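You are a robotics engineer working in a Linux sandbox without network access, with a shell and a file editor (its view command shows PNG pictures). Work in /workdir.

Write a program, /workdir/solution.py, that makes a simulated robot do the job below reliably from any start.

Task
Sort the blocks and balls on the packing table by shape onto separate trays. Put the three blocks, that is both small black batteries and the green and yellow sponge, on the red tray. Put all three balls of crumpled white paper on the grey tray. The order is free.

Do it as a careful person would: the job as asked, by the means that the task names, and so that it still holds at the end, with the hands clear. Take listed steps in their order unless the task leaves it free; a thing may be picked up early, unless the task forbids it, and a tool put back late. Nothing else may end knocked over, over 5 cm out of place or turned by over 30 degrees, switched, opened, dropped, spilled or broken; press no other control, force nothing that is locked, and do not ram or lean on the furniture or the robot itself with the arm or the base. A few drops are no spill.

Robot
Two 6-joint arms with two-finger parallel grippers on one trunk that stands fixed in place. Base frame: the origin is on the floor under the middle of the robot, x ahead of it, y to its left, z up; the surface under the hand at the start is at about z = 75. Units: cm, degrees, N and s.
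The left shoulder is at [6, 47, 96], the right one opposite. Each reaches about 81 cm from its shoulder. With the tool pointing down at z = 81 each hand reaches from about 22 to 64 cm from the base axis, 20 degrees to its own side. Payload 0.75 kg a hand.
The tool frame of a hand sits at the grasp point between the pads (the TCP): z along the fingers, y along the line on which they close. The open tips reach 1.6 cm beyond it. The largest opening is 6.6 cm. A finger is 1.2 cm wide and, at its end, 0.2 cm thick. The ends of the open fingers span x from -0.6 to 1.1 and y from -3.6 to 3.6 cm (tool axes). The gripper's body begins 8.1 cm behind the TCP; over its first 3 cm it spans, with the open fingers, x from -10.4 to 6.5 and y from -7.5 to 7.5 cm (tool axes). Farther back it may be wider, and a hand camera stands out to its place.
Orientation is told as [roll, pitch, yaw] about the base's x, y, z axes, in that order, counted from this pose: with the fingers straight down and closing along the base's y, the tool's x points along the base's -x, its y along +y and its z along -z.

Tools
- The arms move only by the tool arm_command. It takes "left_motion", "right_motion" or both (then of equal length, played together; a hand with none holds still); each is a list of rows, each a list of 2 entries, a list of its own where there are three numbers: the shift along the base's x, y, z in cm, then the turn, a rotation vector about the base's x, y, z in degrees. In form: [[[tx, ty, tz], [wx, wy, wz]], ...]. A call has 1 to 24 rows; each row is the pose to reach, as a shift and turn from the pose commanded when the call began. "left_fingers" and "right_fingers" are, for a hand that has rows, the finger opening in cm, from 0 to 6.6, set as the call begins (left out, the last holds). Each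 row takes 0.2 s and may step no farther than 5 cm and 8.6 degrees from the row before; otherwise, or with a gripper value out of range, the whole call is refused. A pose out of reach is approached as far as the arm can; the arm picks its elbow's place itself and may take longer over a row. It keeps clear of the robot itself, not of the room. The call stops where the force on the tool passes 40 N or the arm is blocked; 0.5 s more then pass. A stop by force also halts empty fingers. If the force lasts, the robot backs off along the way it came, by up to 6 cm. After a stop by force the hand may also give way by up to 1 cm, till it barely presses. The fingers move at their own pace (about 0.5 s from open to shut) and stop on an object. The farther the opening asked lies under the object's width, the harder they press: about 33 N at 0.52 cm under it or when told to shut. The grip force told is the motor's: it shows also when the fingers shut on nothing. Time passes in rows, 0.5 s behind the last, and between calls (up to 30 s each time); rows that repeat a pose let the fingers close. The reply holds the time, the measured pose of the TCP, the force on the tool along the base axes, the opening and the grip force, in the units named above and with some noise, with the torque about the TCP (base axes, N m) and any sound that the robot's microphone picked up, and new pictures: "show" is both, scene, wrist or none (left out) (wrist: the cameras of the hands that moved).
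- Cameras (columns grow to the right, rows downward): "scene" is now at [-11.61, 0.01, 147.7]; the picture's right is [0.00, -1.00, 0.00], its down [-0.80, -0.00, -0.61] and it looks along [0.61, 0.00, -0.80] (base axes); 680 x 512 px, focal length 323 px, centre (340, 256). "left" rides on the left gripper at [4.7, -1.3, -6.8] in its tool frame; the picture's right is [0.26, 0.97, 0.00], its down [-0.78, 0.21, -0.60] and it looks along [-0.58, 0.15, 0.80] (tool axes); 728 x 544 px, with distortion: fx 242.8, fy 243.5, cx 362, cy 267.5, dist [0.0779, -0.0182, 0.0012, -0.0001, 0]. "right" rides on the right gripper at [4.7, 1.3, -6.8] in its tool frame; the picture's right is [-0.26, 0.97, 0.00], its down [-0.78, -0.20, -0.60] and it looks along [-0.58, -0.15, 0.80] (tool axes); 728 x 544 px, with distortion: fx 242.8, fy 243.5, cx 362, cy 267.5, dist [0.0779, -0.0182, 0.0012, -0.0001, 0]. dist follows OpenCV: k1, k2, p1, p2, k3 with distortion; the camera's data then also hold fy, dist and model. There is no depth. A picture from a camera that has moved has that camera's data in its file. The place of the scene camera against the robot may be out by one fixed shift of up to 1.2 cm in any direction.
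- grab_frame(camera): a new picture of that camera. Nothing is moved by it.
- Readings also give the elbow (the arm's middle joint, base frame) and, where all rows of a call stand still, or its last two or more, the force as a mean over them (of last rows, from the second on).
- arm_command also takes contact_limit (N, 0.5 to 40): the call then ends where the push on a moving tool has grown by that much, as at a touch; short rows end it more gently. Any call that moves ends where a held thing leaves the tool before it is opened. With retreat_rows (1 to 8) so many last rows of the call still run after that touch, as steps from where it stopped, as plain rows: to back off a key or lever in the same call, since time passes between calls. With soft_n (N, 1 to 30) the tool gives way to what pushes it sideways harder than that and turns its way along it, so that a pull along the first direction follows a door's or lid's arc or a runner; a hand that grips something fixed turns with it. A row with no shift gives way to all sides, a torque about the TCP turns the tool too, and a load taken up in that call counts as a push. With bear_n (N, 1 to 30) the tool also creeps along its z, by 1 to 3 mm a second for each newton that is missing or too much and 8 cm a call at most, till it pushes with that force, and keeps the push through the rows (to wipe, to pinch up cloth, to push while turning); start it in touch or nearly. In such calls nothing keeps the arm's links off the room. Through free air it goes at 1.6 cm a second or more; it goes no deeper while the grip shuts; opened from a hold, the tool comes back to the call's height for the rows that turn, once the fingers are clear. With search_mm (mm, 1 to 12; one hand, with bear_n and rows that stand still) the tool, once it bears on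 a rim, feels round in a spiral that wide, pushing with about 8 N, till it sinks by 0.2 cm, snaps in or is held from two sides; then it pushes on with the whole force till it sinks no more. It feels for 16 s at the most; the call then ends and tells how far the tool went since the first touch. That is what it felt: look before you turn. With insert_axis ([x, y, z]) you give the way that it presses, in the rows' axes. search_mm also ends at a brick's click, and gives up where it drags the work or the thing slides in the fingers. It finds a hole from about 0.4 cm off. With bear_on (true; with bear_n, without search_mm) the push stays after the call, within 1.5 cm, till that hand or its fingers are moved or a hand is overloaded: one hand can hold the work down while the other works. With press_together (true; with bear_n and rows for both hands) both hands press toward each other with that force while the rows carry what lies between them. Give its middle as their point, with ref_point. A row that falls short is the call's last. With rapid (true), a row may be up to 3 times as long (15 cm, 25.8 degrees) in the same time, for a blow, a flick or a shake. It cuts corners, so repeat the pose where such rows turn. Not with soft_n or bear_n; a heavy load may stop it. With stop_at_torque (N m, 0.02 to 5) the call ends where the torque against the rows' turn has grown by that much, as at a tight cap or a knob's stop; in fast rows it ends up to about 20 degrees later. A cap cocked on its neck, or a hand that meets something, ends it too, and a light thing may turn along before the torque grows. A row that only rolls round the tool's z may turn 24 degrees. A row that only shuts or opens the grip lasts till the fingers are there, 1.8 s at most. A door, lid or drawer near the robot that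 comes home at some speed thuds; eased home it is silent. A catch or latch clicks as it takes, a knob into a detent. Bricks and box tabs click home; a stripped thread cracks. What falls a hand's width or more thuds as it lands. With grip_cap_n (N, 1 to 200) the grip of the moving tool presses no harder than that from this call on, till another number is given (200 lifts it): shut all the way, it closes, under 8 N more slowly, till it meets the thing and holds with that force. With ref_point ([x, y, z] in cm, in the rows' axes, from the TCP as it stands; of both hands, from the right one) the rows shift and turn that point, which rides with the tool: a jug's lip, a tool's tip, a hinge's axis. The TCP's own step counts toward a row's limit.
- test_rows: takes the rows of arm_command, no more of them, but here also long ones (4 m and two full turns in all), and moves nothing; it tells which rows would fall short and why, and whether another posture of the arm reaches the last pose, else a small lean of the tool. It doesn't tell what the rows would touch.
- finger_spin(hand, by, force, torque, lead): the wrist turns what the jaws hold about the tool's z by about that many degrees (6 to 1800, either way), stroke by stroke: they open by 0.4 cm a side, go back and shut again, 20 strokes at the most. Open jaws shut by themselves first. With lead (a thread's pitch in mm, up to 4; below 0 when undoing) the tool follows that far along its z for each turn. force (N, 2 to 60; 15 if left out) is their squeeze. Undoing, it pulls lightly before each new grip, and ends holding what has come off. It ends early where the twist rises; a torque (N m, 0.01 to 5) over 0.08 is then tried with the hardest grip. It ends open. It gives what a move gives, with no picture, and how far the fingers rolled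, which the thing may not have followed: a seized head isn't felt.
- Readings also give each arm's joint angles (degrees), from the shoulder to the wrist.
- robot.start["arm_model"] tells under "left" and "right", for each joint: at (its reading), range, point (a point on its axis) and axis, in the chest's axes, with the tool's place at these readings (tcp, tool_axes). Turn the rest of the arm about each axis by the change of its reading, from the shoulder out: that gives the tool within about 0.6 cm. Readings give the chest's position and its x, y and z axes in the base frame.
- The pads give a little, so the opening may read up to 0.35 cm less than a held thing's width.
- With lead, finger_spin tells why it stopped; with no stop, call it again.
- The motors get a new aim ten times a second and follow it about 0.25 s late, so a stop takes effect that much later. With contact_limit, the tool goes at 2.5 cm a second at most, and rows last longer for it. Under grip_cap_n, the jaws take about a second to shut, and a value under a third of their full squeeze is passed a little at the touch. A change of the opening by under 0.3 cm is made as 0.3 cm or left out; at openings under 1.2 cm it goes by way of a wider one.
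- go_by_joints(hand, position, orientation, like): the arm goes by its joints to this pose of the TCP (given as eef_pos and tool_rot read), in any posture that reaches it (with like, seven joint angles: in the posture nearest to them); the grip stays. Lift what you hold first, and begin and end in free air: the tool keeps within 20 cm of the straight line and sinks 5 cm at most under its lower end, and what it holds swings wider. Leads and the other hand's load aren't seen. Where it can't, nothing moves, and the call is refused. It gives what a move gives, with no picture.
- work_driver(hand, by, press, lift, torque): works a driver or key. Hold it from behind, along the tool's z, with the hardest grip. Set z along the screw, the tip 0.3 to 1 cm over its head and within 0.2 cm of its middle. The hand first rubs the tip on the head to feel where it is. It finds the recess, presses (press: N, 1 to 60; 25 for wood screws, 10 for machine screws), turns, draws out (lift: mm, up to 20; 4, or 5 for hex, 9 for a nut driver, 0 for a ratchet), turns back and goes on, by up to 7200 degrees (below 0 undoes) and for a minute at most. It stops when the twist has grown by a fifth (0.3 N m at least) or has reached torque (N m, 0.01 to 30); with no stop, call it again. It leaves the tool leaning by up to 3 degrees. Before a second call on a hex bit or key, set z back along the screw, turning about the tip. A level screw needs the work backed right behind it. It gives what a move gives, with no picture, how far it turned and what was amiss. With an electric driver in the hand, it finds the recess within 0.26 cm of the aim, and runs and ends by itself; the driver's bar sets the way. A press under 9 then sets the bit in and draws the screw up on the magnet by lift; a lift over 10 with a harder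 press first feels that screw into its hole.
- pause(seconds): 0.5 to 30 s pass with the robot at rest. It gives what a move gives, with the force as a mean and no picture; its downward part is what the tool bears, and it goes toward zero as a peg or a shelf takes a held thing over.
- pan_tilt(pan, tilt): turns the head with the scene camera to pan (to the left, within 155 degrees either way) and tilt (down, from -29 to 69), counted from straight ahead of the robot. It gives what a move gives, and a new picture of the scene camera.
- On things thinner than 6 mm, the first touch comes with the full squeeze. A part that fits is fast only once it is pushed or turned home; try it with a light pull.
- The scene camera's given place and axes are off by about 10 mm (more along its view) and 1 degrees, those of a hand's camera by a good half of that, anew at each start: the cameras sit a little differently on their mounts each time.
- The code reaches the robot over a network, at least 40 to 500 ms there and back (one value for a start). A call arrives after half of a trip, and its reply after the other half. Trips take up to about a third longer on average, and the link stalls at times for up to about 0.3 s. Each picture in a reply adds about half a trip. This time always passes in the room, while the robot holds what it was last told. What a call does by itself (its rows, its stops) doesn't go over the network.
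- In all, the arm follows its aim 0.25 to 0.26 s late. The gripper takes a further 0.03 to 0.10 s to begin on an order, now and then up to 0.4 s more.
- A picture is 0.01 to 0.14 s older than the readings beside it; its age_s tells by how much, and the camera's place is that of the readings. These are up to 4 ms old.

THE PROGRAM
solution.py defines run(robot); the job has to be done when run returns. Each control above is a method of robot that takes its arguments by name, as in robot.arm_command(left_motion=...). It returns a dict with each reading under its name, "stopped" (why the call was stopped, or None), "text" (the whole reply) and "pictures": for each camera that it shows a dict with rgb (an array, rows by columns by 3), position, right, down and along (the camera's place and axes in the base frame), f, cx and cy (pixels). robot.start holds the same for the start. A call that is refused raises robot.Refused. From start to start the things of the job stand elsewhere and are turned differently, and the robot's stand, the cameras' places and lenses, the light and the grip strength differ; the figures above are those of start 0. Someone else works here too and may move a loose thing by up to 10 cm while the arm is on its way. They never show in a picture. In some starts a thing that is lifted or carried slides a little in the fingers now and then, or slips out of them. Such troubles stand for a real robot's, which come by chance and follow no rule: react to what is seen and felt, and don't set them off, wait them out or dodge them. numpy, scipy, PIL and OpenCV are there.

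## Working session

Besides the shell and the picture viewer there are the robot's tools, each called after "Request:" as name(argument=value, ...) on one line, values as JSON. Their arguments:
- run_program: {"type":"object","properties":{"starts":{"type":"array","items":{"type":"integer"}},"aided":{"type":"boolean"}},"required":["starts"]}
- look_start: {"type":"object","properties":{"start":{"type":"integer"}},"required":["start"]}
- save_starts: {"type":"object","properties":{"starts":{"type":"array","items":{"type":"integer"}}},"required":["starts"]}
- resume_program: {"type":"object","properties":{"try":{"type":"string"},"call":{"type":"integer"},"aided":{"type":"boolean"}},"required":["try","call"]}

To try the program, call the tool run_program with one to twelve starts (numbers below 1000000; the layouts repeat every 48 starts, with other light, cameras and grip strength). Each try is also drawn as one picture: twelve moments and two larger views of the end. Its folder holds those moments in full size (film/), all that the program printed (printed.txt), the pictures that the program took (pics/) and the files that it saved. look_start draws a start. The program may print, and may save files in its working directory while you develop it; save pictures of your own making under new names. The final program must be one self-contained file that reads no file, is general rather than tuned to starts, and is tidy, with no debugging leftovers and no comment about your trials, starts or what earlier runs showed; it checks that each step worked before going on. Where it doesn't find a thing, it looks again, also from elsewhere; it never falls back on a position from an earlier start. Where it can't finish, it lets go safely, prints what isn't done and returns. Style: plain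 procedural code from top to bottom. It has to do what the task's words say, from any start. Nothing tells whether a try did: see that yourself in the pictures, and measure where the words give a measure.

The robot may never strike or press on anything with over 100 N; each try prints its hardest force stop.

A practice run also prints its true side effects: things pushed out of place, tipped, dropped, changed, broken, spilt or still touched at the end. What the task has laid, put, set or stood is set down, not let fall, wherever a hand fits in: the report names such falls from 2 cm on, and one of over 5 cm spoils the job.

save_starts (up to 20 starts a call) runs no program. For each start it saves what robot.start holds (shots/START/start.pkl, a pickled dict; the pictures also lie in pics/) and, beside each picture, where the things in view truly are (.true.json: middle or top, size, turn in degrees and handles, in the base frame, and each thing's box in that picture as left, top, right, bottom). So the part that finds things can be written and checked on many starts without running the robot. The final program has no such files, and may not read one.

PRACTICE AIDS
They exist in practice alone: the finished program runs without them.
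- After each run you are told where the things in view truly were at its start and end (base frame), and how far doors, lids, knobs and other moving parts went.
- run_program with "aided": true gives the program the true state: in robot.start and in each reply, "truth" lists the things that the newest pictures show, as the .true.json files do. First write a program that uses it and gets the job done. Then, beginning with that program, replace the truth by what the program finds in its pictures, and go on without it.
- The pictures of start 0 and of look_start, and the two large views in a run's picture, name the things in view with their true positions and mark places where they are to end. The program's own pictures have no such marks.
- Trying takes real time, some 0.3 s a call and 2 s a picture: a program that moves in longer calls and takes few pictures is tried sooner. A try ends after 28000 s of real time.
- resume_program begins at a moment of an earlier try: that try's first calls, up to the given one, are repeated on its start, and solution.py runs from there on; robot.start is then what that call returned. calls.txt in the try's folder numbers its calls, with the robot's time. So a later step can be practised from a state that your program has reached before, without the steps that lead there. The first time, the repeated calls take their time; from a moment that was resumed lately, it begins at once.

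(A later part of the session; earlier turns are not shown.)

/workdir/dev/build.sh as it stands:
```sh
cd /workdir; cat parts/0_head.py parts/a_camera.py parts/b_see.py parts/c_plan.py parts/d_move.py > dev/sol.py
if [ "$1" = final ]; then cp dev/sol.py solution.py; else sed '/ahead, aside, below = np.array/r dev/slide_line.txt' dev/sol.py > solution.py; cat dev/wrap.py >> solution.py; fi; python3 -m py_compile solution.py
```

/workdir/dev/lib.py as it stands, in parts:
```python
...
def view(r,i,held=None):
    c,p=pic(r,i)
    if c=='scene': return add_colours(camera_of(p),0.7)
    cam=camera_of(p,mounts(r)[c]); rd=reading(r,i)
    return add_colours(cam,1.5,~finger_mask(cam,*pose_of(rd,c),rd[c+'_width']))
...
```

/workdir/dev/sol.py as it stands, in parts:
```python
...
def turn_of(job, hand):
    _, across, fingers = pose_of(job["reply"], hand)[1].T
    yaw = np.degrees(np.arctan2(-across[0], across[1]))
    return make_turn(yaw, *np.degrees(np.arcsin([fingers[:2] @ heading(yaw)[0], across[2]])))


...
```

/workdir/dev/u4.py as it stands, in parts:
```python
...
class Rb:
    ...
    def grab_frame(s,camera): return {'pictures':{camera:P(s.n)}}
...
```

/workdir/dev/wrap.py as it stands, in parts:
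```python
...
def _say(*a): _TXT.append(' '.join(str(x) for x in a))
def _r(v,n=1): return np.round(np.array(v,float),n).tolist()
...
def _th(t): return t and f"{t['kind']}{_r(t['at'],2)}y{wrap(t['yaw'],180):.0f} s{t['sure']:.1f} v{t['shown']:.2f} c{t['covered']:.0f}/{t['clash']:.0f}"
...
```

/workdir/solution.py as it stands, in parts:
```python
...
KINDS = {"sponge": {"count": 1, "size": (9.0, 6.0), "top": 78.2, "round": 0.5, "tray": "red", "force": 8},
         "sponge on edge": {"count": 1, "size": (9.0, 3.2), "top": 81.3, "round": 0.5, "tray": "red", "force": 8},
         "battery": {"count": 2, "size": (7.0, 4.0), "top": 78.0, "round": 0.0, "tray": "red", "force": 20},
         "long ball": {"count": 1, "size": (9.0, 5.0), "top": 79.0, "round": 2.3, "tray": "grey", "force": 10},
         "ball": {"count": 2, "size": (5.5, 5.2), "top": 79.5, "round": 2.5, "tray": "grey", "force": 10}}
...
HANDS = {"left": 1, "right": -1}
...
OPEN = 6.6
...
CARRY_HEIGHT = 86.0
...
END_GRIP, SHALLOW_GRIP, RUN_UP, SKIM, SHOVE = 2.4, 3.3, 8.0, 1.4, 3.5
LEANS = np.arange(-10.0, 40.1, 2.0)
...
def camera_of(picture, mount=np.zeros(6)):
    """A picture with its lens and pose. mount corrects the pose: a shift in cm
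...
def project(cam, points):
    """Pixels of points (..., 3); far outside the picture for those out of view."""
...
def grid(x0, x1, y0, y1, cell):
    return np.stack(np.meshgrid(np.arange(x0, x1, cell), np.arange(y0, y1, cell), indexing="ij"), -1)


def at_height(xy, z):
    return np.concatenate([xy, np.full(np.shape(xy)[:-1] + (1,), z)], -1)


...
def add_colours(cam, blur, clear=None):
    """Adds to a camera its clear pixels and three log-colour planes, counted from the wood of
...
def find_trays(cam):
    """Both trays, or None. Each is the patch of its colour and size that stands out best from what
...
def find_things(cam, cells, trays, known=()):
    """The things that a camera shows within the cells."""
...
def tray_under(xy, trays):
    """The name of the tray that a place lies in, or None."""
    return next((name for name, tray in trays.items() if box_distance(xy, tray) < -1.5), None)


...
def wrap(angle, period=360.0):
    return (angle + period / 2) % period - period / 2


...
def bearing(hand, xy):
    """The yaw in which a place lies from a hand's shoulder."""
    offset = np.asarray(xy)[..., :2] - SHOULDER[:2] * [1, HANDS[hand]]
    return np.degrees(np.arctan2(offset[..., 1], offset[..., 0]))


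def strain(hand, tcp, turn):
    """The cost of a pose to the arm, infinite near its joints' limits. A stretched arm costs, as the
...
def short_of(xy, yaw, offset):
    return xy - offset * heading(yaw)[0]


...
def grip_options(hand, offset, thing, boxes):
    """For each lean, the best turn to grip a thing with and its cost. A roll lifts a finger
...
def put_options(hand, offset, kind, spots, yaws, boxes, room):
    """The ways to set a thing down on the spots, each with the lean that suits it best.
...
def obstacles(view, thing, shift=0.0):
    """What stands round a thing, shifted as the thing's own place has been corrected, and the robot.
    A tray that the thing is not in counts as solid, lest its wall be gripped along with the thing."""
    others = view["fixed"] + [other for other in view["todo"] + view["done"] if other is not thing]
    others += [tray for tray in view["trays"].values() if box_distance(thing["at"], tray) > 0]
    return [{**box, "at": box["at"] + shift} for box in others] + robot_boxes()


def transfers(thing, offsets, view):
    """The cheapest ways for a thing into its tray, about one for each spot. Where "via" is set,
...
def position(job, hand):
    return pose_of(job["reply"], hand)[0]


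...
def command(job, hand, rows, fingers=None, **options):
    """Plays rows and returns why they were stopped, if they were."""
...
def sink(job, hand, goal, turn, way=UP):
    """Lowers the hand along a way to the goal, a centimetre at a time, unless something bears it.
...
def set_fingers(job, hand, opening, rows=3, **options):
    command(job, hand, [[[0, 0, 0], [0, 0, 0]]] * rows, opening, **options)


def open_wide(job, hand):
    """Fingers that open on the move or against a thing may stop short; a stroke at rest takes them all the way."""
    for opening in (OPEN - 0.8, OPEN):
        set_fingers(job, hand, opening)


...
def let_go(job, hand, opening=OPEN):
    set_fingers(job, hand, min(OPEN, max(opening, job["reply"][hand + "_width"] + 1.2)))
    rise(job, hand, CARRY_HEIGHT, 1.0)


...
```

Request:
resume_program(try="049_start1027", call=227, aided=true)

```text
start 1027: the program ran to its end; ended at 371 s after 25 calls; force stops 0; side effects: sponge was let fall 2 cm into its place; picture: runs/050_start1027/film.png
truly, at the start (base frame, cm): printer battery middle [23.7, -3.3, 76.5], turned -132.0 degrees; red tray top [61.3, -8.6, 75.3], turned 94.0 degrees; printer battery middle [24.1, 10.6, 76.5], turned 14.0 degrees; sponge middle [32.2, -21.2, 76.6]; crumpled wrapper middle [28.4, 23.1, 77.0], turned 9.0 degrees; grey tray top [58.0, 16.5, 75.4], turned -90.0 degrees; paper ball middle [33.2, 3.4, 77.2], turned 102.0 degrees; paper ball middle [38.2, 19.0, 77.2], turned 165.0 degrees; green pass sticker middle [50.0, 30.1, 75.1], turned -90.0 degrees; mailer box left flap middle [60.7, -20.4, 80.8], turned to 180.1 degrees (shut 0.0, open 180.0); green pass sticker middle [55.0, 30.5, 75.1], turned -80.0 degrees; sticker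 sheet middle [55.0, 30.5, 75.0], turned -86.0 degrees; grey tray middle [58.0, 16.5, 76.5], turned -90.0 degrees; red tray middle [61.3, -8.6, 77.5], turned 94.0 degrees; parcel scale tare button middle [48.8, 44.0, 76.9], slid to -0.0 (shut 0.0, open 0.2); green pass sticker middle [60.0, 30.8, 75.1], turned -70.0 degrees
truly, at the end (base frame, cm): printer battery middle [50.1, -11.8, 76.9], turned 108.0 degrees; red tray top [61.3, -8.6, 75.3], turned 94.0 degrees; printer battery middle [50.3, -3.5, 76.9], turned -73.0 degrees; sponge middle [58.3, -8.1, 77.0]; crumpled wrapper middle [54.0, 12.5, 77.4], turned -3.0 degrees; grey tray top [58.0, 16.5, 75.4], turned -90.0 degrees; paper ball middle [60.1, 19.0, 77.7], turned 83.0 degrees; paper ball middle [52.4, 19.0, 77.7], turned 159.0 degrees; red tray middle [61.3, -8.6, 77.5], turned 94.0 degrees; mailer box left flap middle [60.7, -20.4, 80.8], turned to 180.1 degrees (shut 0.0, open 180.0); long wrapped lamp middle [60.6, -27.3, 77.4], turned -89.0 degrees; short wrapped lamp middle [59.3, -32.3, 77.4], turned -88.0 degrees; mailer box middle [60.9, -34.2, 78.0], turned -88.0 degrees; grey tray middle [58.0, 16.5, 76.5], turned -90.0 degrees; long wrapped lamp middle [61.1, -36.5, 77.4], turned -88.0 degrees; parcel scale tare button middle [48.8, 44.0, 76.9], slid to -0.0 (shut 0.0, open 0.2)
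truly, parts that move: mailer box left flap turns from 0 (shut) to 180 (open) degrees: 180.1 at the start, 180.1 to 180.1 on the way, 180.1 at the end; parcel scale tare button slides from 0 (shut) to 2 (open) mm: -0 at the start, -0 to -0 on the way, -0 at the end; mailer box right flap turns from 0 (shut) to 180 (open) degrees: 152 at the start, 152 to 152 on the way, 152 at the end
rest [56.49, -9.65, 77.99] [35.0, 22.0, -0.0] F [6.0, 3.0, 6.0] w 4.41 ([58.9, -7.6, 78.3], 80.7)
creep [56.34, -9.77, 77.86] [35.0, 22.0, -0.0] F [1.0, 0.0, 1.0] w 4.41 
creep [56.13, -9.94, 77.75] [35.0, 21.0, -0.0] F [7.0, 5.0, -4.0] w 4.41 
creep [55.84, -10.15, 77.64] [35.0, 20.0, -0.0] F [-2.0, -2.0, -6.0] w 4.41 
creep [55.66, -10.3, 77.61] [35.0, 19.0, -0.0] F [-4.0, -2.0, -9.0] w 4.41 
creep [55.71, -10.27, 78.57] [35.0, 19.0, -0.0] F [2.0, 1.0, -8.0] w 4.41 
creep [55.71, -10.28, 78.96] [35.0, 19.0, -0.0] F [-3.0, -2.0, -9.0] w 4.41 
up [55.71, -10.28, 78.96] [35.0, 19.0, -0.0] F [-3.0, -2.0, -9.0] w 4.41 ([58.1, -8.2, 79.1], 81.3)
open [55.73, -10.28, 79.08] [35.0, 19.0, -0.0] F [-0.0, -0.0, 1.0] w 6.6 ([58.3, -8.1, 77.0], 78.6)
creep [55.78, -10.24, 79.85] [35.0, 19.0, -0.0] F [6.0, 3.0, -7.0] w 6.6 
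creep [55.82, -10.17, 80.54] [35.0, 19.0, -0.0] F [-2.0, -2.0, -8.0] w 6.6 
up2 [55.82, -10.17, 80.54] [35.0, 19.0, -0.0] F [-2.0, -2.0, -8.0] w 6.6 ([58.3, -8.1, 77.0], 78.6)
wide [55.84, -10.15, 80.68] [34.0, 19.0, -0.0] F [13.0, 9.0, 0.0] w 6.58 ([58.3, -8.1, 77.0], 78.6)
gone [55.85, -10.03, 85.91] [34.0, 19.0, -0.0] F [-3.0, -0.0, -9.0] w 6.58 ([58.3, -8.1, 77.0], 78.6)
```

Request:
resume_program(try="049_start1033", call=238, aided=true)

```text
start 1033: the program ran to its end; ended at 474 s after 25 calls; force stops 0; side effects: sponge was let fall 2 cm into its place; picture: runs/051_start1033/film.png
truly, at the start (base frame, cm): printer battery middle [29.8, -3.8, 76.5], turned -94.0 degrees; red tray top [65.0, 0.0, 75.3], turned -90.0 degrees; printer battery middle [30.4, 16.0, 76.5], turned -158.0 degrees; sponge middle [29.2, -21.7, 76.6]; crumpled wrapper middle [45.4, 36.0, 77.0], turned 87.0 degrees; grey tray top [63.0, 21.5, 75.4], turned -90.0 degrees; paper ball middle [33.1, 4.0, 77.2], turned 73.0 degrees; paper ball middle [36.3, 40.9, 77.2], turned -128.0 degrees; green pass sticker middle [55.0, 35.1, 75.1], turned -90.0 degrees; grey tray middle [63.0, 21.5, 76.5], turned -90.0 degrees; green pass sticker middle [60.0, 35.5, 75.1], turned -80.0 degrees; sticker sheet middle [60.0, 35.5, 75.0], turned -86.0 degrees; green pass sticker middle [65.0, 35.8, 75.1], turned -70.0 degrees
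truly, at the end (base frame, cm): printer battery middle [50.7, -4.6, 76.9], turned -4.0 degrees; red tray top [62.7, -0.9, 75.3], turned -91.0 degrees; printer battery middle [50.8, 4.2, 76.9], turned -96.0 degrees; sponge middle [59.3, -2.0, 77.0]; crumpled wrapper middle [57.6, 17.5, 77.4], turned 173.0 degrees; grey tray top [63.0, 21.5, 75.4], turned -90.0 degrees; paper ball middle [56.4, 24.1, 77.7], turned 93.0 degrees; paper ball middle [65.4, 24.6, 77.7], turned -152.0 degrees; red tray middle [62.7, -0.9, 77.5], turned -91.0 degrees; mailer box left flap middle [65.7, -15.4, 80.8], turned to 180.1 degrees (shut 0.0, open 180.0); long wrapped lamp middle [65.6, -22.3, 77.4], turned -89.0 degrees; short wrapped lamp middle [64.3, -27.3, 77.4], turned -88.0 degrees; grey tray middle [63.0, 21.5, 76.5], turned -90.0 degrees; mailer box middle [66.0, -29.2, 78.0], turned -88.0 degrees; long wrapped lamp middle [66.8, -36.1, 77.4], turned -88.0 degrees; mailer box lid middle [83.9, -28.5, 81.1], turned to 180.4 degrees (shut 0.0, open 180.0)
truly, parts that move: mailer box right flap turns from 0 (shut) to 180 (open) degrees: 152 at the start, 152 to 152 on the way, 152 at the end; mailer box left flap turns from 0 (shut) to 180 (open) degrees: 180.1 at the start, 180.1 to 180.1 on the way, 180.1 at the end; mailer box lid turns from 0 (shut) to 180 (open) degrees: 180.4 at the start, 180.4 to 180.4 on the way, 180.4 at the end
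rest [56.87, -4.17, 78.94] [29.0, 32.0, -0.0] F [-14.0, -14.0, 6.0] w 4.11 ([59.5, -1.6, 78.1], 80.2)
creep [56.85, -4.2, 78.9] [29.0, 31.0, -0.0] F [-4.0, -3.0, -1.0] w 4.11 
creep [56.65, -4.39, 78.76] [29.0, 31.0, -0.0] F [3.0, 2.0, -5.0] w 4.11 
creep [56.52, -4.49, 78.83] [29.0, 30.0, -1.0] F [-8.0, -7.0, -6.0] w 4.11 
creep [56.43, -4.57, 78.86] [29.0, 29.0, -1.0] F [-3.0, -3.0, -9.0] w 4.11 
creep [56.45, -4.57, 79.61] [29.0, 29.0, -1.0] F [-3.0, -2.0, -9.0] w 4.11 
creep [56.47, -4.57, 80.06] [29.0, 29.0, -1.0] F [-4.0, -2.0, -9.0] w 4.11 
up [56.47, -4.57, 80.06] [29.0, 29.0, -1.0] F [-4.0, -2.0, -9.0] w 4.11 ([59.1, -2.1, 79.1], 81.0)
open [56.52, -4.51, 80.28] [29.0, 29.0, -1.0] F [-9.0, -8.0, 1.0] w 6.6 ([59.3, -2.0, 77.0], 78.6)
creep [56.44, -4.52, 80.91] [29.0, 29.0, -1.0] F [-3.0, -3.0, -8.0] w 6.6 
creep [56.44, -4.5, 81.52] [29.0, 29.0, -1.0] F [-1.0, -3.0, -9.0] w 6.6 
up2 [56.44, -4.5, 81.52] [29.0, 29.0, -1.0] F [-1.0, -3.0, -9.0] w 6.6 ([59.3, -2.0, 77.0], 78.6)
wide [56.67, -4.46, 82.01] [29.0, 29.0, -1.0] F [-5.0, -6.0, -0.0] w 6.6 ([59.3, -2.0, 77.0], 78.6)
gone [56.7, -4.36, 85.49] [29.0, 29.0, -1.0] F [-2.0, -1.0, -10.0] w 6.6 ([59.3, -2.0, 77.0], 78.6)
```

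```bash
cd /workdir && cp old10/solution.py solution.py && cat > /tmp/t1.py <<'E'
import sys,json,glob,cv2,numpy as np
sys.path.insert(0,'/workdir/old10'); sys.dont_write_bytecode=True
import solution as S
def pic(f):
    d=json.load(open(f[:-4]+'.json')); d['rgb']=cv2.imread(f)[...,::-1].copy(); return d
run=sys.argv[1]; ims=[]
for f in sorted(glob.glob(f'/workdir/runs/{run}/pics/*_scene.png'))[2:]:
    p=pic(f); cam=S.add_colours(S.camera_of(p),0.7); t=S.find_trays(cam)
    th=S.find_things(cam,S.grid(12,90,-66,66,0.25),t)
    print(f[-13:],{n:np.round([*v['at'],v['yaw']],1).tolist() for n,v in t.items()},[(x['kind'],np.round([*x['at'],S.wrap(x['yaw'],180)],1).tolist()) for x in th if x['tray']=='red'])
    c=S.project(cam,np.array([*t['red']['at']-[8,0],76])).astype(int) if not ims else c
    ims.append(cv2.resize(p['rgb'][c[1]-60:c[1]+60,c[0]-80:c[0]+80,::-1],None,fx=2.5,fy=2.5,interpolation=cv2.INTER_CUBIC))
ims=ims[-4:]
cv2.imwrite('/tmp/a.png',(255*(np.hstack(ims)/255.)**.7).astype(np.uint8))
E
python3 /tmp/t1.py 049_start1033
```

```text
005_scene.png {'red': [60.3, -0.0, -1.3], 'grey': [59.3, 21.6, -0.6]} [('sponge', [25.5, -21.1, -57.7]), ('battery', [26.9, 15.8, -68.1]), ('battery', [26.2, -3.5, -5.8])]
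022_scene.png {'red': [60.3, 0.0, -0.8], 'grey': [59.3, 21.6, -0.4]} [('sponge', [25.5, -21.1, -57.7]), ('battery', [26.9, 15.8, -68.8]), ('battery', [26.1, -3.5, -7.2])]
062_scene.png {'red': [60.3, 0.0, -1.1], 'grey': [59.3, 21.6, -0.7]} [('sponge', [25.5, -21.1, -57.7]), ('battery', [26.9, 15.8, -68.3]), ('battery', [26.2, -3.5, -5.8])]
101_scene.png {'red': [60.5, 0.0, -0.8], 'grey': [59.2, 21.6, 0.1]} [('sponge', [25.5, -21.1, -57.7]), ('battery', [26.9, 15.8, -68.2]), ('battery', [26.2, -3.5, -6.1])]
136_scene.png {'red': [60.4, 0.0, -0.6], 'grey': [59.2, 21.6, -0.6]} [('sponge', [25.5, -21.1, -57.8]), ('battery', [26.9, 15.8, -67.6]), ('battery', [26.2, -3.5, -5.8])]
175_scene.png {'red': [58.2, -0.6, -1.5], 'grey': [59.2, 21.2, -0.9]} [('sponge', [25.5, -21.1, -57.7]), ('battery', [27.0, 15.8, -68.3]), ('battery', [46.6, -4.5, 87.4])]
209_scene.png {'red': [58.2, -0.6, -1.6], 'grey': [59.3, 21.2, -1.1]} [('sponge', [25.5, -21.1, -57.8]), ('battery', [46.6, -4.5, 87.6]), ('battery', [46.9, 4.0, -7.6])]
293_scene.png {'red': [58.2, -0.6, -1.8], 'grey': [59.2, 21.2, -1.1]} [('sponge', [54.6, -2.0, 26.5]), ('battery', [46.9, -4.3, 84.8]), ('battery', [46.9, 4.1, -7.7])]
```

View /tmp/a.png

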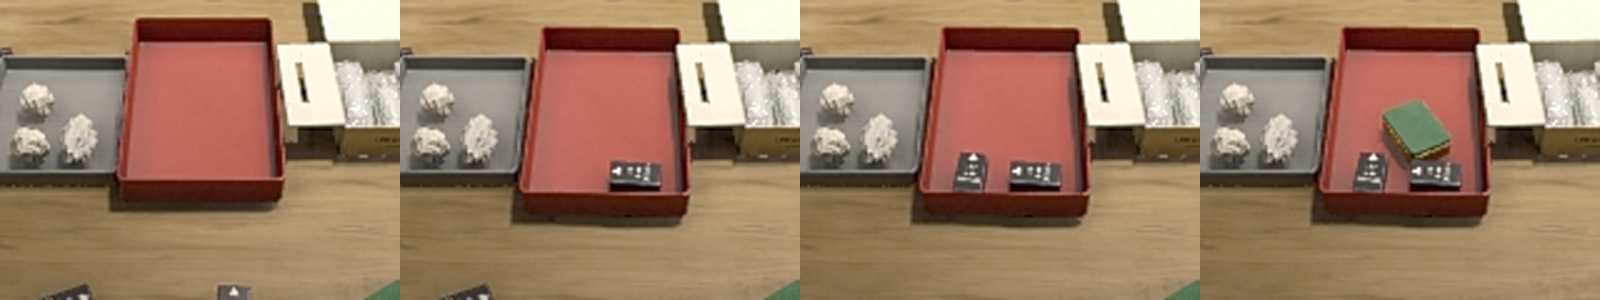

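```bash
cd /workdir && sed -n '118,156p' runs/049_start1033/calls.txt | awk '{printf "%s:%.1f%s  ", $1, $2-p, ($4=="grab_frame"?"G":""); p=$2} END{print ""}'; cat > dev/x10.py <<'E'


def run(robot):
    hand = "right"
    job = {"robot": robot, "reply": robot.start, "grips": {"left": False, "right": True}}
    r = robot.start
    t = [(x["name"], x.get("centre")) for x in robot.grab_frame(camera="scene").get("truth", []) + robot.grab_frame(camera=hand).get("truth", []) if x["name"] in ("red tray", "printer battery")]
    print(np.round(r[hand + "_eef_pos"], 2).tolist(), np.round(turn_of(job, hand)).tolist(), "F", np.round(r[hand + "_wrist_force"]).tolist(), "w", r[hand + "_width"], r["right_joint angles"], t)
E
```

```text
118:241.2G  119:2.6  120:1.2  121:1.6  122:1.6  123:1.6  124:1.2  125:3.0  126:2.2  127:1.3  128:3.8  129:2.2  130:1.6  131:1.6  132:1.5  133:1.6  134:1.6  135:1.6  136:1.7  137:1.6  138:1.3  139:1.8  140:2.8  141:1.9  142:1.2  143:2.6  144:3.1  145:0.4G  146:6.4  147:1.4  148:1.3  149:0.5G  150:2.4  151:1.2  152:0.5G  153:2.2  154:1.6  155:1.6  156:1.4  
```

```bash
cd /workdir && ls runs/049_start1033/film; python3 - <<'E'
import glob,cv2,numpy as np
fs=sorted(glob.glob('/workdir/runs/049_start1033/film/*.png'))
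print(fs)
E
grep -n grab_frame runs/049_start1033/calls.txt | sed -n '12,22p'
```

```text
00_0s.png
01_16s.png
02_34s.png
03_80s.png
04_102s.png
05_133s.png
06_167s.png
07_212s.png
08_254s.png
09_341s.png
10_409s.png
11_473s.png
['/workdir/runs/049_start1033/film/00_0s.png', '/workdir/runs/049_start1033/film/01_16s.png', '/workdir/runs/049_start1033/film/02_34s.png', '/workdir/runs/049_start1033/film/03_80s.png', '/workdir/runs/049_start1033/film/04_102s.png', '/workdir/runs/049_start1033/film/05_133s.png', '/workdir/runs/049_start1033/film/06_167s.png', '/workdir/runs/049_start1033/film/07_212s.png', '/workdir/runs/049_start1033/film/08_254s.png', '/workdir/runs/049_start1033/film/09_341s.png', '/workdir/runs/049_start1033/film/10_409s.png', '/workdir/runs/049_start1033/film/11_473s.png']
80:80 166.5 s grab_frame
83:83 175.3 s grab_frame
85:85 178.7 s grab_frame
110:110 224.6 s grab_frame
115:115 236.2 s grab_frame
118:118 241.2 s grab_frame
145:145 291.4 s grab_frame
149:149 301.0 s grab_frame
152:152 305.1 s grab_frame
176:176 349.9 s grab_frame
180:180 359.5 s grab_frame
```

```bash
cd /workdir && cat > dev/x10.py <<'E'


def run(robot):
    hand = "right"
    job = {"robot": robot, "reply": robot.start, "grips": {"left": False, "right": True}}
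    def show(tag):
        r = job["reply"]
        t = {x["name"] + str(round(x["centre"][1] / 10)): x.get("centre") for x in robot.grab_frame(camera="scene").get("truth", []) + robot.grab_frame(camera=hand).get("truth", []) if x["name"] in ("red tray", "printer battery") and x.get("centre") and x["centre"][0] > 40}
        print(tag, np.round(r[hand + "_eef_pos"], 2).tolist(), np.round(turn_of(job, hand)).tolist(), "F", np.round(r[hand + "_wrist_force"]).tolist(), "w", r[hand + "_width"], t)
    print(robot.start["right_joint angles"])
    show("start")
    _move, _command = move, command
    def cmd(*a, **k):
        o = _command(*a, **k); show("cmd"); return o
    globals()["command"] = cmd
    turn = turn_of(job, hand)
    print(sink(job, hand, at_height(position(job, hand)[:2], 77.95), turn))
    let_go(job, hand, 5.5)
E
cat old10/solution.py dev/x10.py > solution.py
```

```text
(no output)
```

Request:
resume_program(try="049_start1033", call=129, aided=true)

```text
start 1033: the program ran to its end; ended at 301 s after 35 calls; force stops 0; side effects: none; picture: runs/052_start1033/film.png
truly, at the start (base frame, cm): printer battery middle [29.8, -3.8, 76.5], turned -94.0 degrees; red tray top [65.0, 0.0, 75.3], turned -90.0 degrees; printer battery middle [30.4, 16.0, 76.5], turned -158.0 degrees; sponge middle [29.2, -21.7, 76.6]; crumpled wrapper middle [45.4, 36.0, 77.0], turned 87.0 degrees; grey tray top [63.0, 21.5, 75.4], turned -90.0 degrees; paper ball middle [33.1, 4.0, 77.2], turned 73.0 degrees; paper ball middle [36.3, 40.9, 77.2], turned -128.0 degrees; green pass sticker middle [55.0, 35.1, 75.1], turned -90.0 degrees; grey tray middle [63.0, 21.5, 76.5], turned -90.0 degrees; green pass sticker middle [60.0, 35.5, 75.1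], turned -80.0 degrees; sticker sheet middle [60.0, 35.5, 75.0], turned -86.0 degrees; green pass sticker middle [65.0, 35.8, 75.1], turned -70.0 degrees
truly, at the end (base frame, cm): printer battery middle [51.1, -4.0, 76.9], turned -2.0 degrees; red tray top [63.3, -0.5, 75.3], turned -91.0 degrees; printer battery middle [30.4, 16.0, 76.5], turned -158.0 degrees; sponge middle [29.2, -21.7, 76.6]; crumpled wrapper middle [57.6, 17.5, 77.4], turned 173.0 degrees; grey tray top [63.0, 21.5, 75.4], turned -90.0 degrees; paper ball middle [56.4, 24.1, 77.7], turned 93.0 degrees; paper ball middle [65.4, 24.6, 77.7], turned -152.0 degrees; red tray middle [63.3, -0.5, 77.5], turned -91.0 degrees; mailer box left flap middle [65.7, -15.4, 80.8], turned to 180.1 degrees (shut 0.0, open 180.0); long wrapped lamp middle [65.6, -22.3, 77.4], turned -89.0 degrees; short wrapped lamp middle [64.3, -27.3, 77.4], turned -88.0 degrees; mailer box middle [66.0, -29.2, 78.0], turned -88.0 degrees; grey tray middle [63.0, 21.5, 76.5], turned -90.0 degrees; long wrapped lamp middle [66.1, -31.5, 77.4], turned -88.0 degrees; long wrapped lamp middle [66.8, -36.1, 77.4], turned -88.0 degrees
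truly, parts that move: mailer box right flap turns from 0 (shut) to 180 (open) degrees: 152 at the start, 152 to 152 on the way, 152 at the end; mailer box left flap turns from 0 (shut) to 180 (open) degrees: 180.1 at the start, 180.1 to 180.1 on the way, 180.1 at the end; parcel scale tare button slides from 0 (shut) to 2 (open) mm: -0 at the start, -0 to -0 on the way, -0 at the end
[35.3, 53.0, 0.0, 48.9, 23.8, 64.7, -62.0]
start [52.26, -5.26, 85.22] [90.0, 26.0, 1.0] F [-26.0, -19.0, -1.0] w 3.96 {'printer battery0': [52.1, -3.8, 83.8], 'red tray0': [65.0, 0.0, 77.5]}
cmd [52.39, -5.26, 84.34] [90.0, 26.0, 1.0] F [-17.0, -11.0, 2.0] w 3.96 {'printer battery0': [52.2, -3.8, 82.9], 'red tray0': [65.0, 0.0, 77.5]}
cmd [52.5, -5.21, 83.67] [90.0, 26.0, 0.0] F [6.0, 5.0, 5.0] w 3.96 {'printer battery0': [52.3, -3.8, 82.3], 'red tray0': [65.0, 0.0, 77.5]}
cmd [52.34, -5.39, 82.71] [89.0, 26.0, 0.0] F [7.0, 4.0, 5.0] w 3.96 {'printer battery0': [52.1, -4.0, 81.3], 'red tray0': [65.0, 0.0, 77.5]}
cmd [52.0, -5.4, 81.39] [90.0, 26.0, 1.0] F [-22.0, -15.0, 1.0] w 3.96 {'printer battery0': [51.8, -4.0, 80.0], 'red tray0': [65.0, 0.0, 77.5]}
cmd [52.08, -5.23, 80.2] [90.0, 26.0, 1.0] F [-24.0, -17.0, 4.0] w 3.96 {'printer battery0': [51.9, -3.8, 78.9], 'red tray0': [65.0, 0.0, 77.5]}
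cmd [52.53, -5.06, 79.53] [90.0, 27.0, -0.0] F [8.0, 5.0, 3.0] w 3.96 {'printer battery0': [52.3, -3.6, 78.1], 'red tray0': [65.0, 0.0, 77.5]}
cmd [52.39, -5.17, 78.94] [90.0, 27.0, 0.0] F [-7.0, -5.0, 5.0] w 3.96 {'printer battery0': [52.2, -3.8, 77.6], 'red tray0': [64.8, -0.1, 77.5]}
cmd [52.27, -5.28, 78.54] [90.0, 27.0, 1.0] F [-7.0, -5.0, 10.0] w 3.96 {'printer battery0': [52.0, -3.8, 77.2], 'red tray0': [64.5, -0.1, 77.5]}
0.5900000000000034
cmd [52.31, -5.27, 78.52] [90.0, 27.0, 1.0] F [-1.0, -1.0, 0.0] w 5.46 {'printer battery0': [51.5, -3.9, 76.9], 'red tray0': [63.7, -0.3, 77.5]}
cmd [51.53, -5.87, 81.95] [90.0, 24.0, 4.0] F [-2.0, -3.0, -9.0] w 5.46 {'printer battery0': [51.1, -4.0, 76.9], 'red tray0': [63.3, -0.5, 77.5]}
cmd [51.8, -5.62, 85.9] [90.0, 24.0, 4.0] F [-4.0, -2.0, -10.0] w 5.46 {'printer battery0': [51.1, -4.0, 76.9], 'red tray0': [63.3, -0.5, 77.5]}
```

```bash
cd /workdir && cat > dev/x11.py <<'E'


_COUNT=[0]
def plan(view):
    s=[t for t in view['todo']+view['done'] if t['kind']=='sponge']
    if not s: return None
    thing=s[0]; thing['tried']=[]; thing['relayed']=0; boxes=obstacles(view,thing); rng=np.random.default_rng(int(1000*abs(thing['at']).sum()))
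    if not tray_under(thing['at'],view['trays']):
        red=view['trays']['red']
        fake=[{**KINDS['battery'],'kind':'battery','at':red['at']+[-11.5,y],'yaw':rng.uniform(0,180)} for y in (-5,5)]
        ways=[w for w in transfers(thing,(END_GRIP,-END_GRIP),{**view,'done':fake}) if not w['via']]
        if ways:
            w=ways[rng.integers(min(len(ways),8))]
            _say('PLAN',f"{_th(thing)} {w['hand']} o{w['offset']} grip {_r(w['grip'],0)} put {_r(w['put'][0])} {_r(w['put'][1],0)}"); return w
    for n in range(400):
        hand=str(rng.choice(list(HANDS))) if n>100 else 'right'; offset=END_GRIP
        costs,turns=grip_options(hand,offset,thing,boxes); i=rng.integers(5,21)
        if costs[i]>(2.5 if n<200 else 8)+(LEANS[i]/22)**2: continue
        xy,turn,cost=put_options(hand,offset,'sponge',grid(30,43,-36,-10,2.).reshape(-1,2),np.arange(-180,180,15),boxes,3.5)
        tw=np.abs(wrap(turn[:,0]-bearing(hand,xy)))
        ok=np.nonzero((cost-(tw/22)**2<3)&(tw<50))[0]
        if not len(ok): continue
        j=rng.choice(ok); t=turn[j].copy(); t[1]=max(LEANS[i]+rng.uniform(-4,8),0)
        if not strain(hand,at_height(short_of(xy[j],t[0],offset),CARRY_HEIGHT),t)<1: continue
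        w={"thing":thing,"hand":hand,"offset":offset,"cost":costs[i],"floor":0.0,"via":(hand,offset),"grip":turns[i],"put":(xy[j],t)}
        _say('PLAN',f"{_th(thing)} {hand} o{offset} grip {_r(w['grip'],0)} put {_r(w['put'][0])} {_r(w['put'][1],0)}"); return w
ROUNDS=8
def _sp(job,hand):
    t=[t for t in job['robot'].grab_frame(camera=hand).get('truth',[]) if t['name']=='sponge']
    return [round(float(position(job,hand)[2]),2)]+(t and [t[0]['centre'][2],t[0]['top_z']] or [None,None])
def leave_sponge(job, hand):
    def creep_up(height):
        for _ in range(10):
            climb = height - position(job, hand)[2]
            if climb < 0.35:
                break
            command(job, hand, [[[0, 0, min(climb, 0.8)], [0, 0, 0]]])
    rest = position(job, hand)[2]; out=[_sp(job,hand)]
    creep_up(rest + _FIRST); out.append(_sp(job,hand))
    set_fingers(job, hand, OPEN)
    creep_up(rest + _SECOND); out.append(_sp(job,hand))
    open_wide(job, hand)
    creep_up(rest + _SECOND + 1.5); out.append(_sp(job,hand))
    _say('RELEASE',round(float(position(job,hand)[0]),1),_r(turn_of(job,hand),0),out)
_FIRST,_SECOND=0.7,2.2
E
sh dev/build.sh && cat dev/x11.py >> solution.py && python3 -m py_compile solution.py
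```

```text
(no output)
```

Request:
run_program(starts=[1027,1033,1023,1012,1019,1022], aided=true)

```text
start 1027: the program ran to its end; ended at 117 s after 96 calls; force stops 0; side effects: none; picture: runs/053_start1027/film.png
truly, at the start (base frame, cm): printer battery middle [23.7, -3.3, 76.5], turned -132.0 degrees; red tray top [61.3, -8.6, 75.3], turned 94.0 degrees; printer battery middle [24.1, 10.6, 76.5], turned 14.0 degrees; sponge middle [32.2, -21.2, 76.6]; crumpled wrapper middle [28.4, 23.1, 77.0], turned 9.0 degrees; grey tray top [58.0, 16.5, 75.4], turned -90.0 degrees; paper ball middle [33.2, 3.4, 77.2], turned 102.0 degrees; paper ball middle [38.2, 19.0, 77.2], turned 165.0 degrees; green pass sticker middle [50.0, 30.1, 75.1], turned -90.0 degrees; mailer box left flap middle [60.7, -20.4, 80.8], turned to 180.1 degrees (shut 0.0, open 180.0); green pass sticker middle [55.0, 30.5, 75.1], turned -80.0 degrees; sticker sheet middle [55.0, 30.5, 75.0], turned -86.0 degrees; grey tray middle [58.0, 16.5, 76.5], turned -90.0 degrees; red tray middle [61.3, -8.6, 77.5], turned 94.0 degrees; parcel scale tare button middle [48.8, 44.0, 76.9], slid to -0.0 (shut 0.0, open 0.2); green pass sticker middle [60.0, 30.8, 75.1], turned -70.0 degrees
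truly, at the end (base frame, cm): printer battery middle [23.7, -3.3, 76.5], turned -132.0 degrees; red tray top [61.3, -8.6, 75.3], turned 94.0 degrees; printer battery middle [24.1, 10.6, 76.5], turned 14.0 degrees; sponge middle [56.7, -8.9, 77.0]; crumpled wrapper middle [28.4, 23.1, 77.0], turned 9.0 degrees; grey tray top [58.0, 16.5, 75.4], turned -90.0 degrees; paper ball middle [33.2, 3.4, 77.2], turned 102.0 degrees; paper ball middle [38.2, 19.0, 77.2], turned 165.0 degrees; mailer box right flap middle [61.7, -47.4, 82.6], turned to 152.0 degrees (shut 0.0, open 180.0); parcel scale middle [59.5, 51.5, 75.9], turned -90.0 degrees; long wrapped lamp middle [61.8, -41.2, 77.4], turned -88.0 degrees; green pass sticker middle [50.0, 30.1, 75.1], turned -90.0 degrees; long wrapped lamp middle [61.1, -36.5, 77.4], turned -88.0 degrees; short wrapped lamp middle [59.3, -32.3, 77.4], turned -88.0 degrees; mailer box middle [60.9, -34.2, 78.0], turned -88.0 degrees; blue bin middle [64.9, -68.2, 81.5], turned -96.0 degrees
truly, parts that move: mailer box left flap turns from 0 (shut) to 180 (open) degrees: 180.1 at the start, 180.1 to 180.1 on the way, 180.1 at the end; parcel scale tare button slides from 0 (shut) to 2 (open) mm: -0 at the start, -0 to -0 on the way, -0 at the end; mailer box right flap turns from 0 (shut) to 180 (open) degrees: 152 at the start, 152 to 152 on the way, 152 at the end
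Not done: the red tray lacks 2 of its 3 things; the grey tray lacks 3 of its 3 things

start 1033: the program ran to its end; ended at 177 s after 115 calls; force stops 1, the hardest at 40 N; side effects: sponge was let fall 2 cm into its place; picture: runs/053_start1033/film.png
truly, at the start (base frame, cm): printer battery middle [29.8, -3.8, 76.5], turned -94.0 degrees; red tray top [65.0, 0.0, 75.3], turned -90.0 degrees; printer battery middle [30.4, 16.0, 76.5], turned -158.0 degrees; sponge middle [29.2, -21.7, 76.6]; crumpled wrapper middle [45.4, 36.0, 77.0], turned 87.0 degrees; grey tray top [63.0, 21.5, 75.4], turned -90.0 degrees; paper ball middle [33.1, 4.0, 77.2], turned 73.0 degrees; paper ball middle [36.3, 40.9, 77.2], turned -128.0 degrees; green pass sticker middle [55.0, 35.1, 75.1], turned -90.0 degrees; grey tray middle [63.0, 21.5, 76.5], turned -90.0 degrees; green pass sticker middle [60.0, 35.5, 75.1], turned -80.0 degrees; sticker sheet middle [60.0, 35.5, 75.0], turned -86.0 degrees; green pass sticker middle [65.0, 35.8, 75.1], turned -70.0 degrees
truly, at the end (base frame, cm): printer battery middle [29.8, -3.8, 76.5], turned -94.0 degrees; red tray top [65.0, 0.0, 75.3], turned -90.0 degrees; printer battery middle [30.4, 16.0, 76.5], turned -158.0 degrees; sponge middle [63.7, -1.4, 77.0]; crumpled wrapper middle [45.4, 36.0, 77.0], turned 87.0 degrees; grey tray top [63.0, 21.5, 75.4], turned -90.0 degrees; paper ball middle [33.1, 4.0, 77.2], turned 73.0 degrees; paper ball middle [36.3, 40.9, 77.2], turned -128.0 degrees; green pass sticker middle [55.0, 35.1, 75.1], turned -90.0 degrees; mailer box right flap middle [66.7, -42.4, 82.6], turned to 152.0 degrees (shut 0.0, open 180.0); parcel scale middle [64.5, 56.5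, 75.9], turned -90.0 degrees; green pass sticker middle [60.0, 35.5, 75.1], turned -80.0 degrees; sticker sheet middle [60.0, 35.5, 75.0], turned -86.0 degrees
truly, parts that move: mailer box right flap turns from 0 (shut) to 180 (open) degrees: 152 at the start, 152 to 152 on the way, 152 at the end; mailer box left flap turns from 0 (shut) to 180 (open) degrees: 180.1 at the start, 180.1 to 180.1 on the way, 180.1 at the end; parcel scale tare button slides from 0 (shut) to 2 (open) mm: -0 at the start, -0 to -0 on the way, -0 at the end; mailer box lid turns from 0 (shut) to 180 (open) degrees: 180.4 at the start, 180.4 to 180.4 on the way, 180.4 at the end
Not done: the red tray lacks 2 of its 3 things; the grey tray lacks 3 of its 3 things

start 1023: the program ran to its end; ended at 205 s after 171 calls; force stops 0; side effects: sponge tipped; picture: runs/053_start1023/film.png
truly, at the start (base frame, cm): printer battery middle [26.1, -14.6, 76.5], turned -153.0 degrees; red tray top [67.9, -13.5, 75.3], turned -80.0 degrees; printer battery middle [30.5, 10.8, 76.5], turned 180.0 degrees; sponge middle [39.3, -31.6, 76.6]; crumpled wrapper middle [35.9, 21.9, 77.0], turned 105.0 degrees; grey tray top [63.0, 11.5, 75.4], turned -90.0 degrees; paper ball middle [35.5, -0.7, 77.2], turned 6.0 degrees; paper ball middle [41.7, 35.2, 77.2], turned 28.0 degrees; mailer box left flap middle [65.7, -25.4, 80.8], turned to 180.1 degrees (shut 0.0, open 180.0); red tray middle [67.9, -13.5, 77.5], turned -80.0 degrees; long wrapped lamp middle [65.6, -32.3, 77.4], turned -89.0 degrees; green pass sticker middle [55.0, 25.1, 75.1], turned -90.0 degrees; short wrapped lamp middle [64.3, -37.3, 77.4], turned -88.0 degrees; grey tray middle [63.0, 11.5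, 76.5], turned -90.0 degrees; mailer box middle [66.0, -39.2, 78.0], turned -88.0 degrees; green pass sticker middle [60.0, 25.5, 75.1], turned -80.0 degrees
truly, at the end (base frame, cm): printer battery middle [26.1, -14.6, 76.5], turned -153.0 degrees; red tray top [66.6, -14.2, 75.3], turned -79.0 degrees; printer battery middle [30.5, 10.8, 76.5], turned 180.0 degrees; sponge middle [63.9, -10.6, 77.0]; crumpled wrapper middle [35.9, 21.9, 77.0], turned 105.0 degrees; grey tray top [63.0, 11.5, 75.4], turned -90.0 degrees; paper ball middle [35.5, -0.7, 77.2], turned 6.0 degrees; paper ball middle [41.7, 35.2, 77.2], turned 28.0 degrees; mailer box right flap middle [66.7, -52.4, 82.6], turned to 152.0 degrees (shut 0.0, open 180.0); parcel scale middle [64.5, 46.5, 75.9], turned -90.0 degrees; long wrapped lamp middle [66.8, -46.1, 77.4], turned -88.0 degrees; short wrapped lamp middle [64.3, -37.3, 77.4], turned -88.0 degrees; long wrapped lamp middle [66.1, -41.5, 77.4], turned -88.0 degrees; green pass sticker middle [55.0, 25.1, 75.1], turned -90.0 degrees; mailer box middle [65.9, -39.2, 78.0], turned -88.0 degrees
truly, parts that move: mailer box left flap turns from 0 (shut) to 180 (open) degrees: 180.1 at the start, 180.1 to 180.2 on the way, 180.2 at the end; mailer box right flap turns from 0 (shut) to 180 (open) degrees: 152 at the start, 152 to 152 on the way, 152 at the end; mailer box lid turns from 0 (shut) to 180 (open) degrees: 180.4 at the start, 180.4 to 180.4 on the way, 180.4 at the end
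Not done: the red tray lacks 2 of its 3 things; the grey tray lacks 3 of its 3 things

start 1012: the program ran to its end; ended at 133 s after 109 calls; force stops 0; side effects: none; picture: runs/053_start1012/film.png
truly, at the start (base frame, cm): printer battery middle [33.8, -16.2, 76.5], turned 10.0 degrees; red tray top [65.0, 0.0, 75.3], turned -90.0 degrees; printer battery middle [40.9, 8.3, 76.5], turned -11.0 degrees; sponge middle [39.7, -31.2, 76.6]; crumpled wrapper middle [46.5, 24.8, 77.0], turned -94.0 degrees; grey tray top [63.0, 21.5, 75.4], turned -90.0 degrees; paper ball middle [28.8, 3.3, 77.2], turned -174.0 degrees; paper ball middle [43.5, 46.2, 77.2], turned -78.0 degrees; mailer box left flap middle [65.7, -15.4, 80.8], turned to 180.1 degrees (shut 0.0, open 180.0); red tray middle [65.0, 0.0, 77.5], turned -90.0 degrees; green pass sticker middle [55.0, 35.1, 75.1], turned -90.0 degrees; grey tray middle [63.0, 21.5, 76.5], turned -90.0 degrees; long wrapped lamp middle [65.6, -22.3, 77.4], turned -89.0 degrees; green pass sticker middle [60.0, 35.5, 75.1], turned -80.0 degrees; sticker sheet middle [60.0, 35.5, 75.0], turned -86.0 degrees; short wrapped lamp middle [64.3, -27.3, 77.4], turned -88.0 degrees
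truly, at the end (base frame, cm): printer battery middle [33.8, -16.2, 76.5], turned 10.0 degrees; red tray top [65.0, 0.0, 75.3], turned -90.0 degrees; printer battery middle [40.9, 8.3, 76.5], turned -11.0 degrees; sponge middle [62.4, -1.3, 77.0]; crumpled wrapper middle [46.5, 24.8, 77.0], turned -94.0 degrees; grey tray top [63.0, 21.5, 75.4], turned -90.0 degrees; paper ball middle [28.8, 3.3, 77.2], turned -174.0 degrees; paper ball middle [43.5, 46.2, 77.2], turned -78.0 degrees; green pass sticker middle [55.0, 35.1, 75.1], turned -90.0 degrees; mailer box right flap middle [66.7, -42.4, 82.6], turned to 152.0 degrees (shut 0.0, open 180.0); parcel scale middle [64.5, 56.5, 75.9], turned -90.0 degrees; green pass sticker middle [60.0, 35.5, 75.1], turned -80.0 degrees; sticker sheet middle [60.0, 35.5, 75.0], turned -86.0 degrees
truly, parts that move: mailer box left flap turns from 0 (shut) to 180 (open) degrees: 180.1 at the start, 180.1 to 180.1 on the way, 180.1 at the end; mailer box right flap turns from 0 (shut) to 180 (open) degrees: 152 at the start, 152 to 152 on the way, 152 at the end; mailer box lid turns from 0 (shut) to 180 (open) degrees: 180.4 at the start, 180.4 to 180.4 on the way, 180.4 at the end
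Not done: the red tray lacks 2 of its 3 things; the grey tray lacks 3 of its 3 things

start 1019: the program ran to its end; ended at 138 s after 91 calls; force stops 0; side effects: none; picture: runs/053_start1019/film.png
truly, at the start (base frame, cm): printer battery middle [28.3, -26.6, 76.5], turned -4.0 degrees; red tray top [60.0, -10.0, 75.3], turned -90.0 degrees; printer battery middle [34.7, 14.1, 76.5], turned 116.0 degrees; sponge middle [38.4, -41.6, 76.6]; crumpled wrapper middle [28.8, 25.6, 77.0], turned 148.0 degrees; grey tray top [58.0, 11.5, 75.4], turned -90.0 degrees; paper ball middle [34.4, -5.7, 77.2], turned -116.0 degrees; paper ball middle [42.3, 26.6, 77.2], turned -172.0 degrees; green pass sticker middle [50.0, 25.1, 75.1], turned -90.0 degrees; mailer box left flap middle [60.7, -25.4, 80.8], turned to 180.1 degrees (shut 0.0, open 180.0); grey tray middle [58.0, 11.5, 76.5], turned -90.0 degrees; red tray middle [60.0, -10.0, 77.5], turned -90.0 degrees; green pass sticker middle [55.0, 25.5, 75.1], turned -80.0 degrees; sticker sheet middle [55.0, 25.5, 75.0], turned -86.0 degrees; green pass sticker middle [60.0, 25.8, 75.1], turned -70.0 degrees; long wrapped lamp middle [60.6, -32.3, 77.4], turned -89.0 degrees
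truly, at the end (base frame, cm): printer battery middle [28.3, -26.6, 76.5], turned -4.0 degrees; red tray top [60.0, -10.0, 75.3], turned -90.0 degrees; printer battery middle [34.7, 14.1, 76.5], turned 116.0 degrees; sponge middle [59.1, -11.4, 77.0]; crumpled wrapper middle [28.8, 25.6, 77.0], turned 148.0 degrees; grey tray top [58.0, 11.5, 75.4], turned -90.0 degrees; paper ball middle [34.4, -5.7, 77.2], turned -116.0 degrees; paper ball middle [42.3, 26.6, 77.2], turned -172.0 degrees; mailer box right flap middle [61.7, -52.4, 82.6], turned to 152.0 degrees (shut 0.0, open 180.0); parcel scale middle [59.5, 46.5, 75.9], turned -90.0 degrees; long wrapped lamp middle [61.8, -46.2, 77.4], turned -88.0 degrees; long wrapped lamp middle [61.1, -41.5, 77.4], turned -88.0 degrees; short wrapped lamp middle [59.3, -37.3, 77.4], turned -88.0 degrees; mailer box middle [60.9, -39.2, 78.0], turned -88.0 degrees; long wrapped lamp middle [60.6, -32.3, 77.4], turned -89.0 degrees; green pass sticker middle [50.0, 25.1, 75.1], turned -90.0 degrees
truly, parts that move: mailer box left flap turns from 0 (shut) to 180 (open) degrees: 180.1 at the start, 180.1 to 180.1 on the way, 180.1 at the end; mailer box right flap turns from 0 (shut) to 180 (open) degrees: 152 at the start, 152 to 152 on the way, 152 at the end; mailer box lid turns from 0 (shut) to 180 (open) degrees: 180.4 at the start, 180.4 to 180.4 on the way, 180.4 at the end
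Not done: the red tray lacks 2 of its 3 things; the grey tray lacks 3 of its 3 things

start 1022: the program ran to its end; ended at 303 s after 235 calls; force stops 0; side effects: none; picture: runs/053_start1022/film.png
truly, at the start (base frame, cm): printer battery middle [28.8, -22.8, 76.5], turned -35.0 degrees; red tray top [58.5, -13.4, 75.3], turned 98.0 degrees; printer battery middle [39.5, 6.3, 76.5], turned 14.0 degrees; sponge middle [45.2, -38.4, 76.6]; crumpled wrapper middle [26.4, 9.8, 77.0], turned -165.0 degrees; grey tray top [58.0, 11.5, 75.4], turned -90.0 degrees; paper ball middle [28.3, -8.4, 77.2], turned -145.0 degrees; paper ball middle [40.0, 31.0, 77.2], turned 96.0 degrees; green pass sticker middle [50.0, 25.1, 75.1], turned -90.0 degrees; grey tray middle [58.0, 11.5, 76.5], turned -90.0 degrees; green pass sticker middle [55.0, 25.5, 75.1], turned -80.0 degrees; sticker sheet middle [55.0, 25.5, 75.0], turned -86.0 degrees; mailer box left flap middle [60.7, -25.4, 80.8], turned to 180.1 degrees (shut 0.0, open 180.0); red tray middle [58.5, -13.4, 77.5], turned 98.0 degrees; green pass sticker middle [60.0, 25.8, 75.1], turned -70.0 degrees; long wrapped lamp middle [60.6, -32.3, 77.4], turned -89.0 degrees
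truly, at the end (base frame, cm): printer battery middle [28.8, -22.8, 76.5], turned -35.0 degrees; red tray top [58.5, -13.4, 75.3], turned 98.0 degrees; printer battery middle [39.5, 6.3, 76.5], turned 14.0 degrees; sponge middle [58.0, -12.4, 77.0]; crumpled wrapper middle [26.4, 9.8, 77.0], turned -165.0 degrees; grey tray top [58.0, 11.5, 75.4], turned -90.0 degrees; paper ball middle [28.3, -8.4, 77.2], turned -145.0 degrees; paper ball middle [40.0, 31.0, 77.2], turned 96.0 degrees; mailer box right flap middle [61.7, -52.4, 82.6], turned to 152.1 degrees (shut 0.0, open 180.0); parcel scale middle [59.5, 46.5, 75.9], turned -90.0 degrees; long wrapped lamp middle [61.8, -46.1, 77.4], turned -88.0 degrees; long wrapped lamp middle [61.2, -41.5, 77.4], turned -88.0 degrees; short wrapped lamp middle [59.4, -37.2, 77.4], turned -88.0 degrees; mailer box middle [61.1, -39.1, 78.0], turned -88.0 degrees; green pass sticker middle [50.0, 25.1, 75.1], turned -90.0 degrees; long wrapped lamp middle [60.8, -32.3, 77.4], turned -90.0 degrees
truly, parts that move: mailer box left flap turns from 0 (shut) to 180 (open) degrees: 180.1 at the start, 180.1 to 181.9 on the way, 181.9 at the end; parcel scale tare button slides from 0 (shut) to 2 (open) mm: -0 at the start, -0 to -0 on the way, -0 at the end; mailer box right flap turns from 0 (shut) to 180 (open) degrees: 152 at the start, 152 to 152.1 on the way, 152.1 at the end
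Not done: the red tray lacks 2 of its 3 things; the grey tray lacks 3 of its 3 things
```

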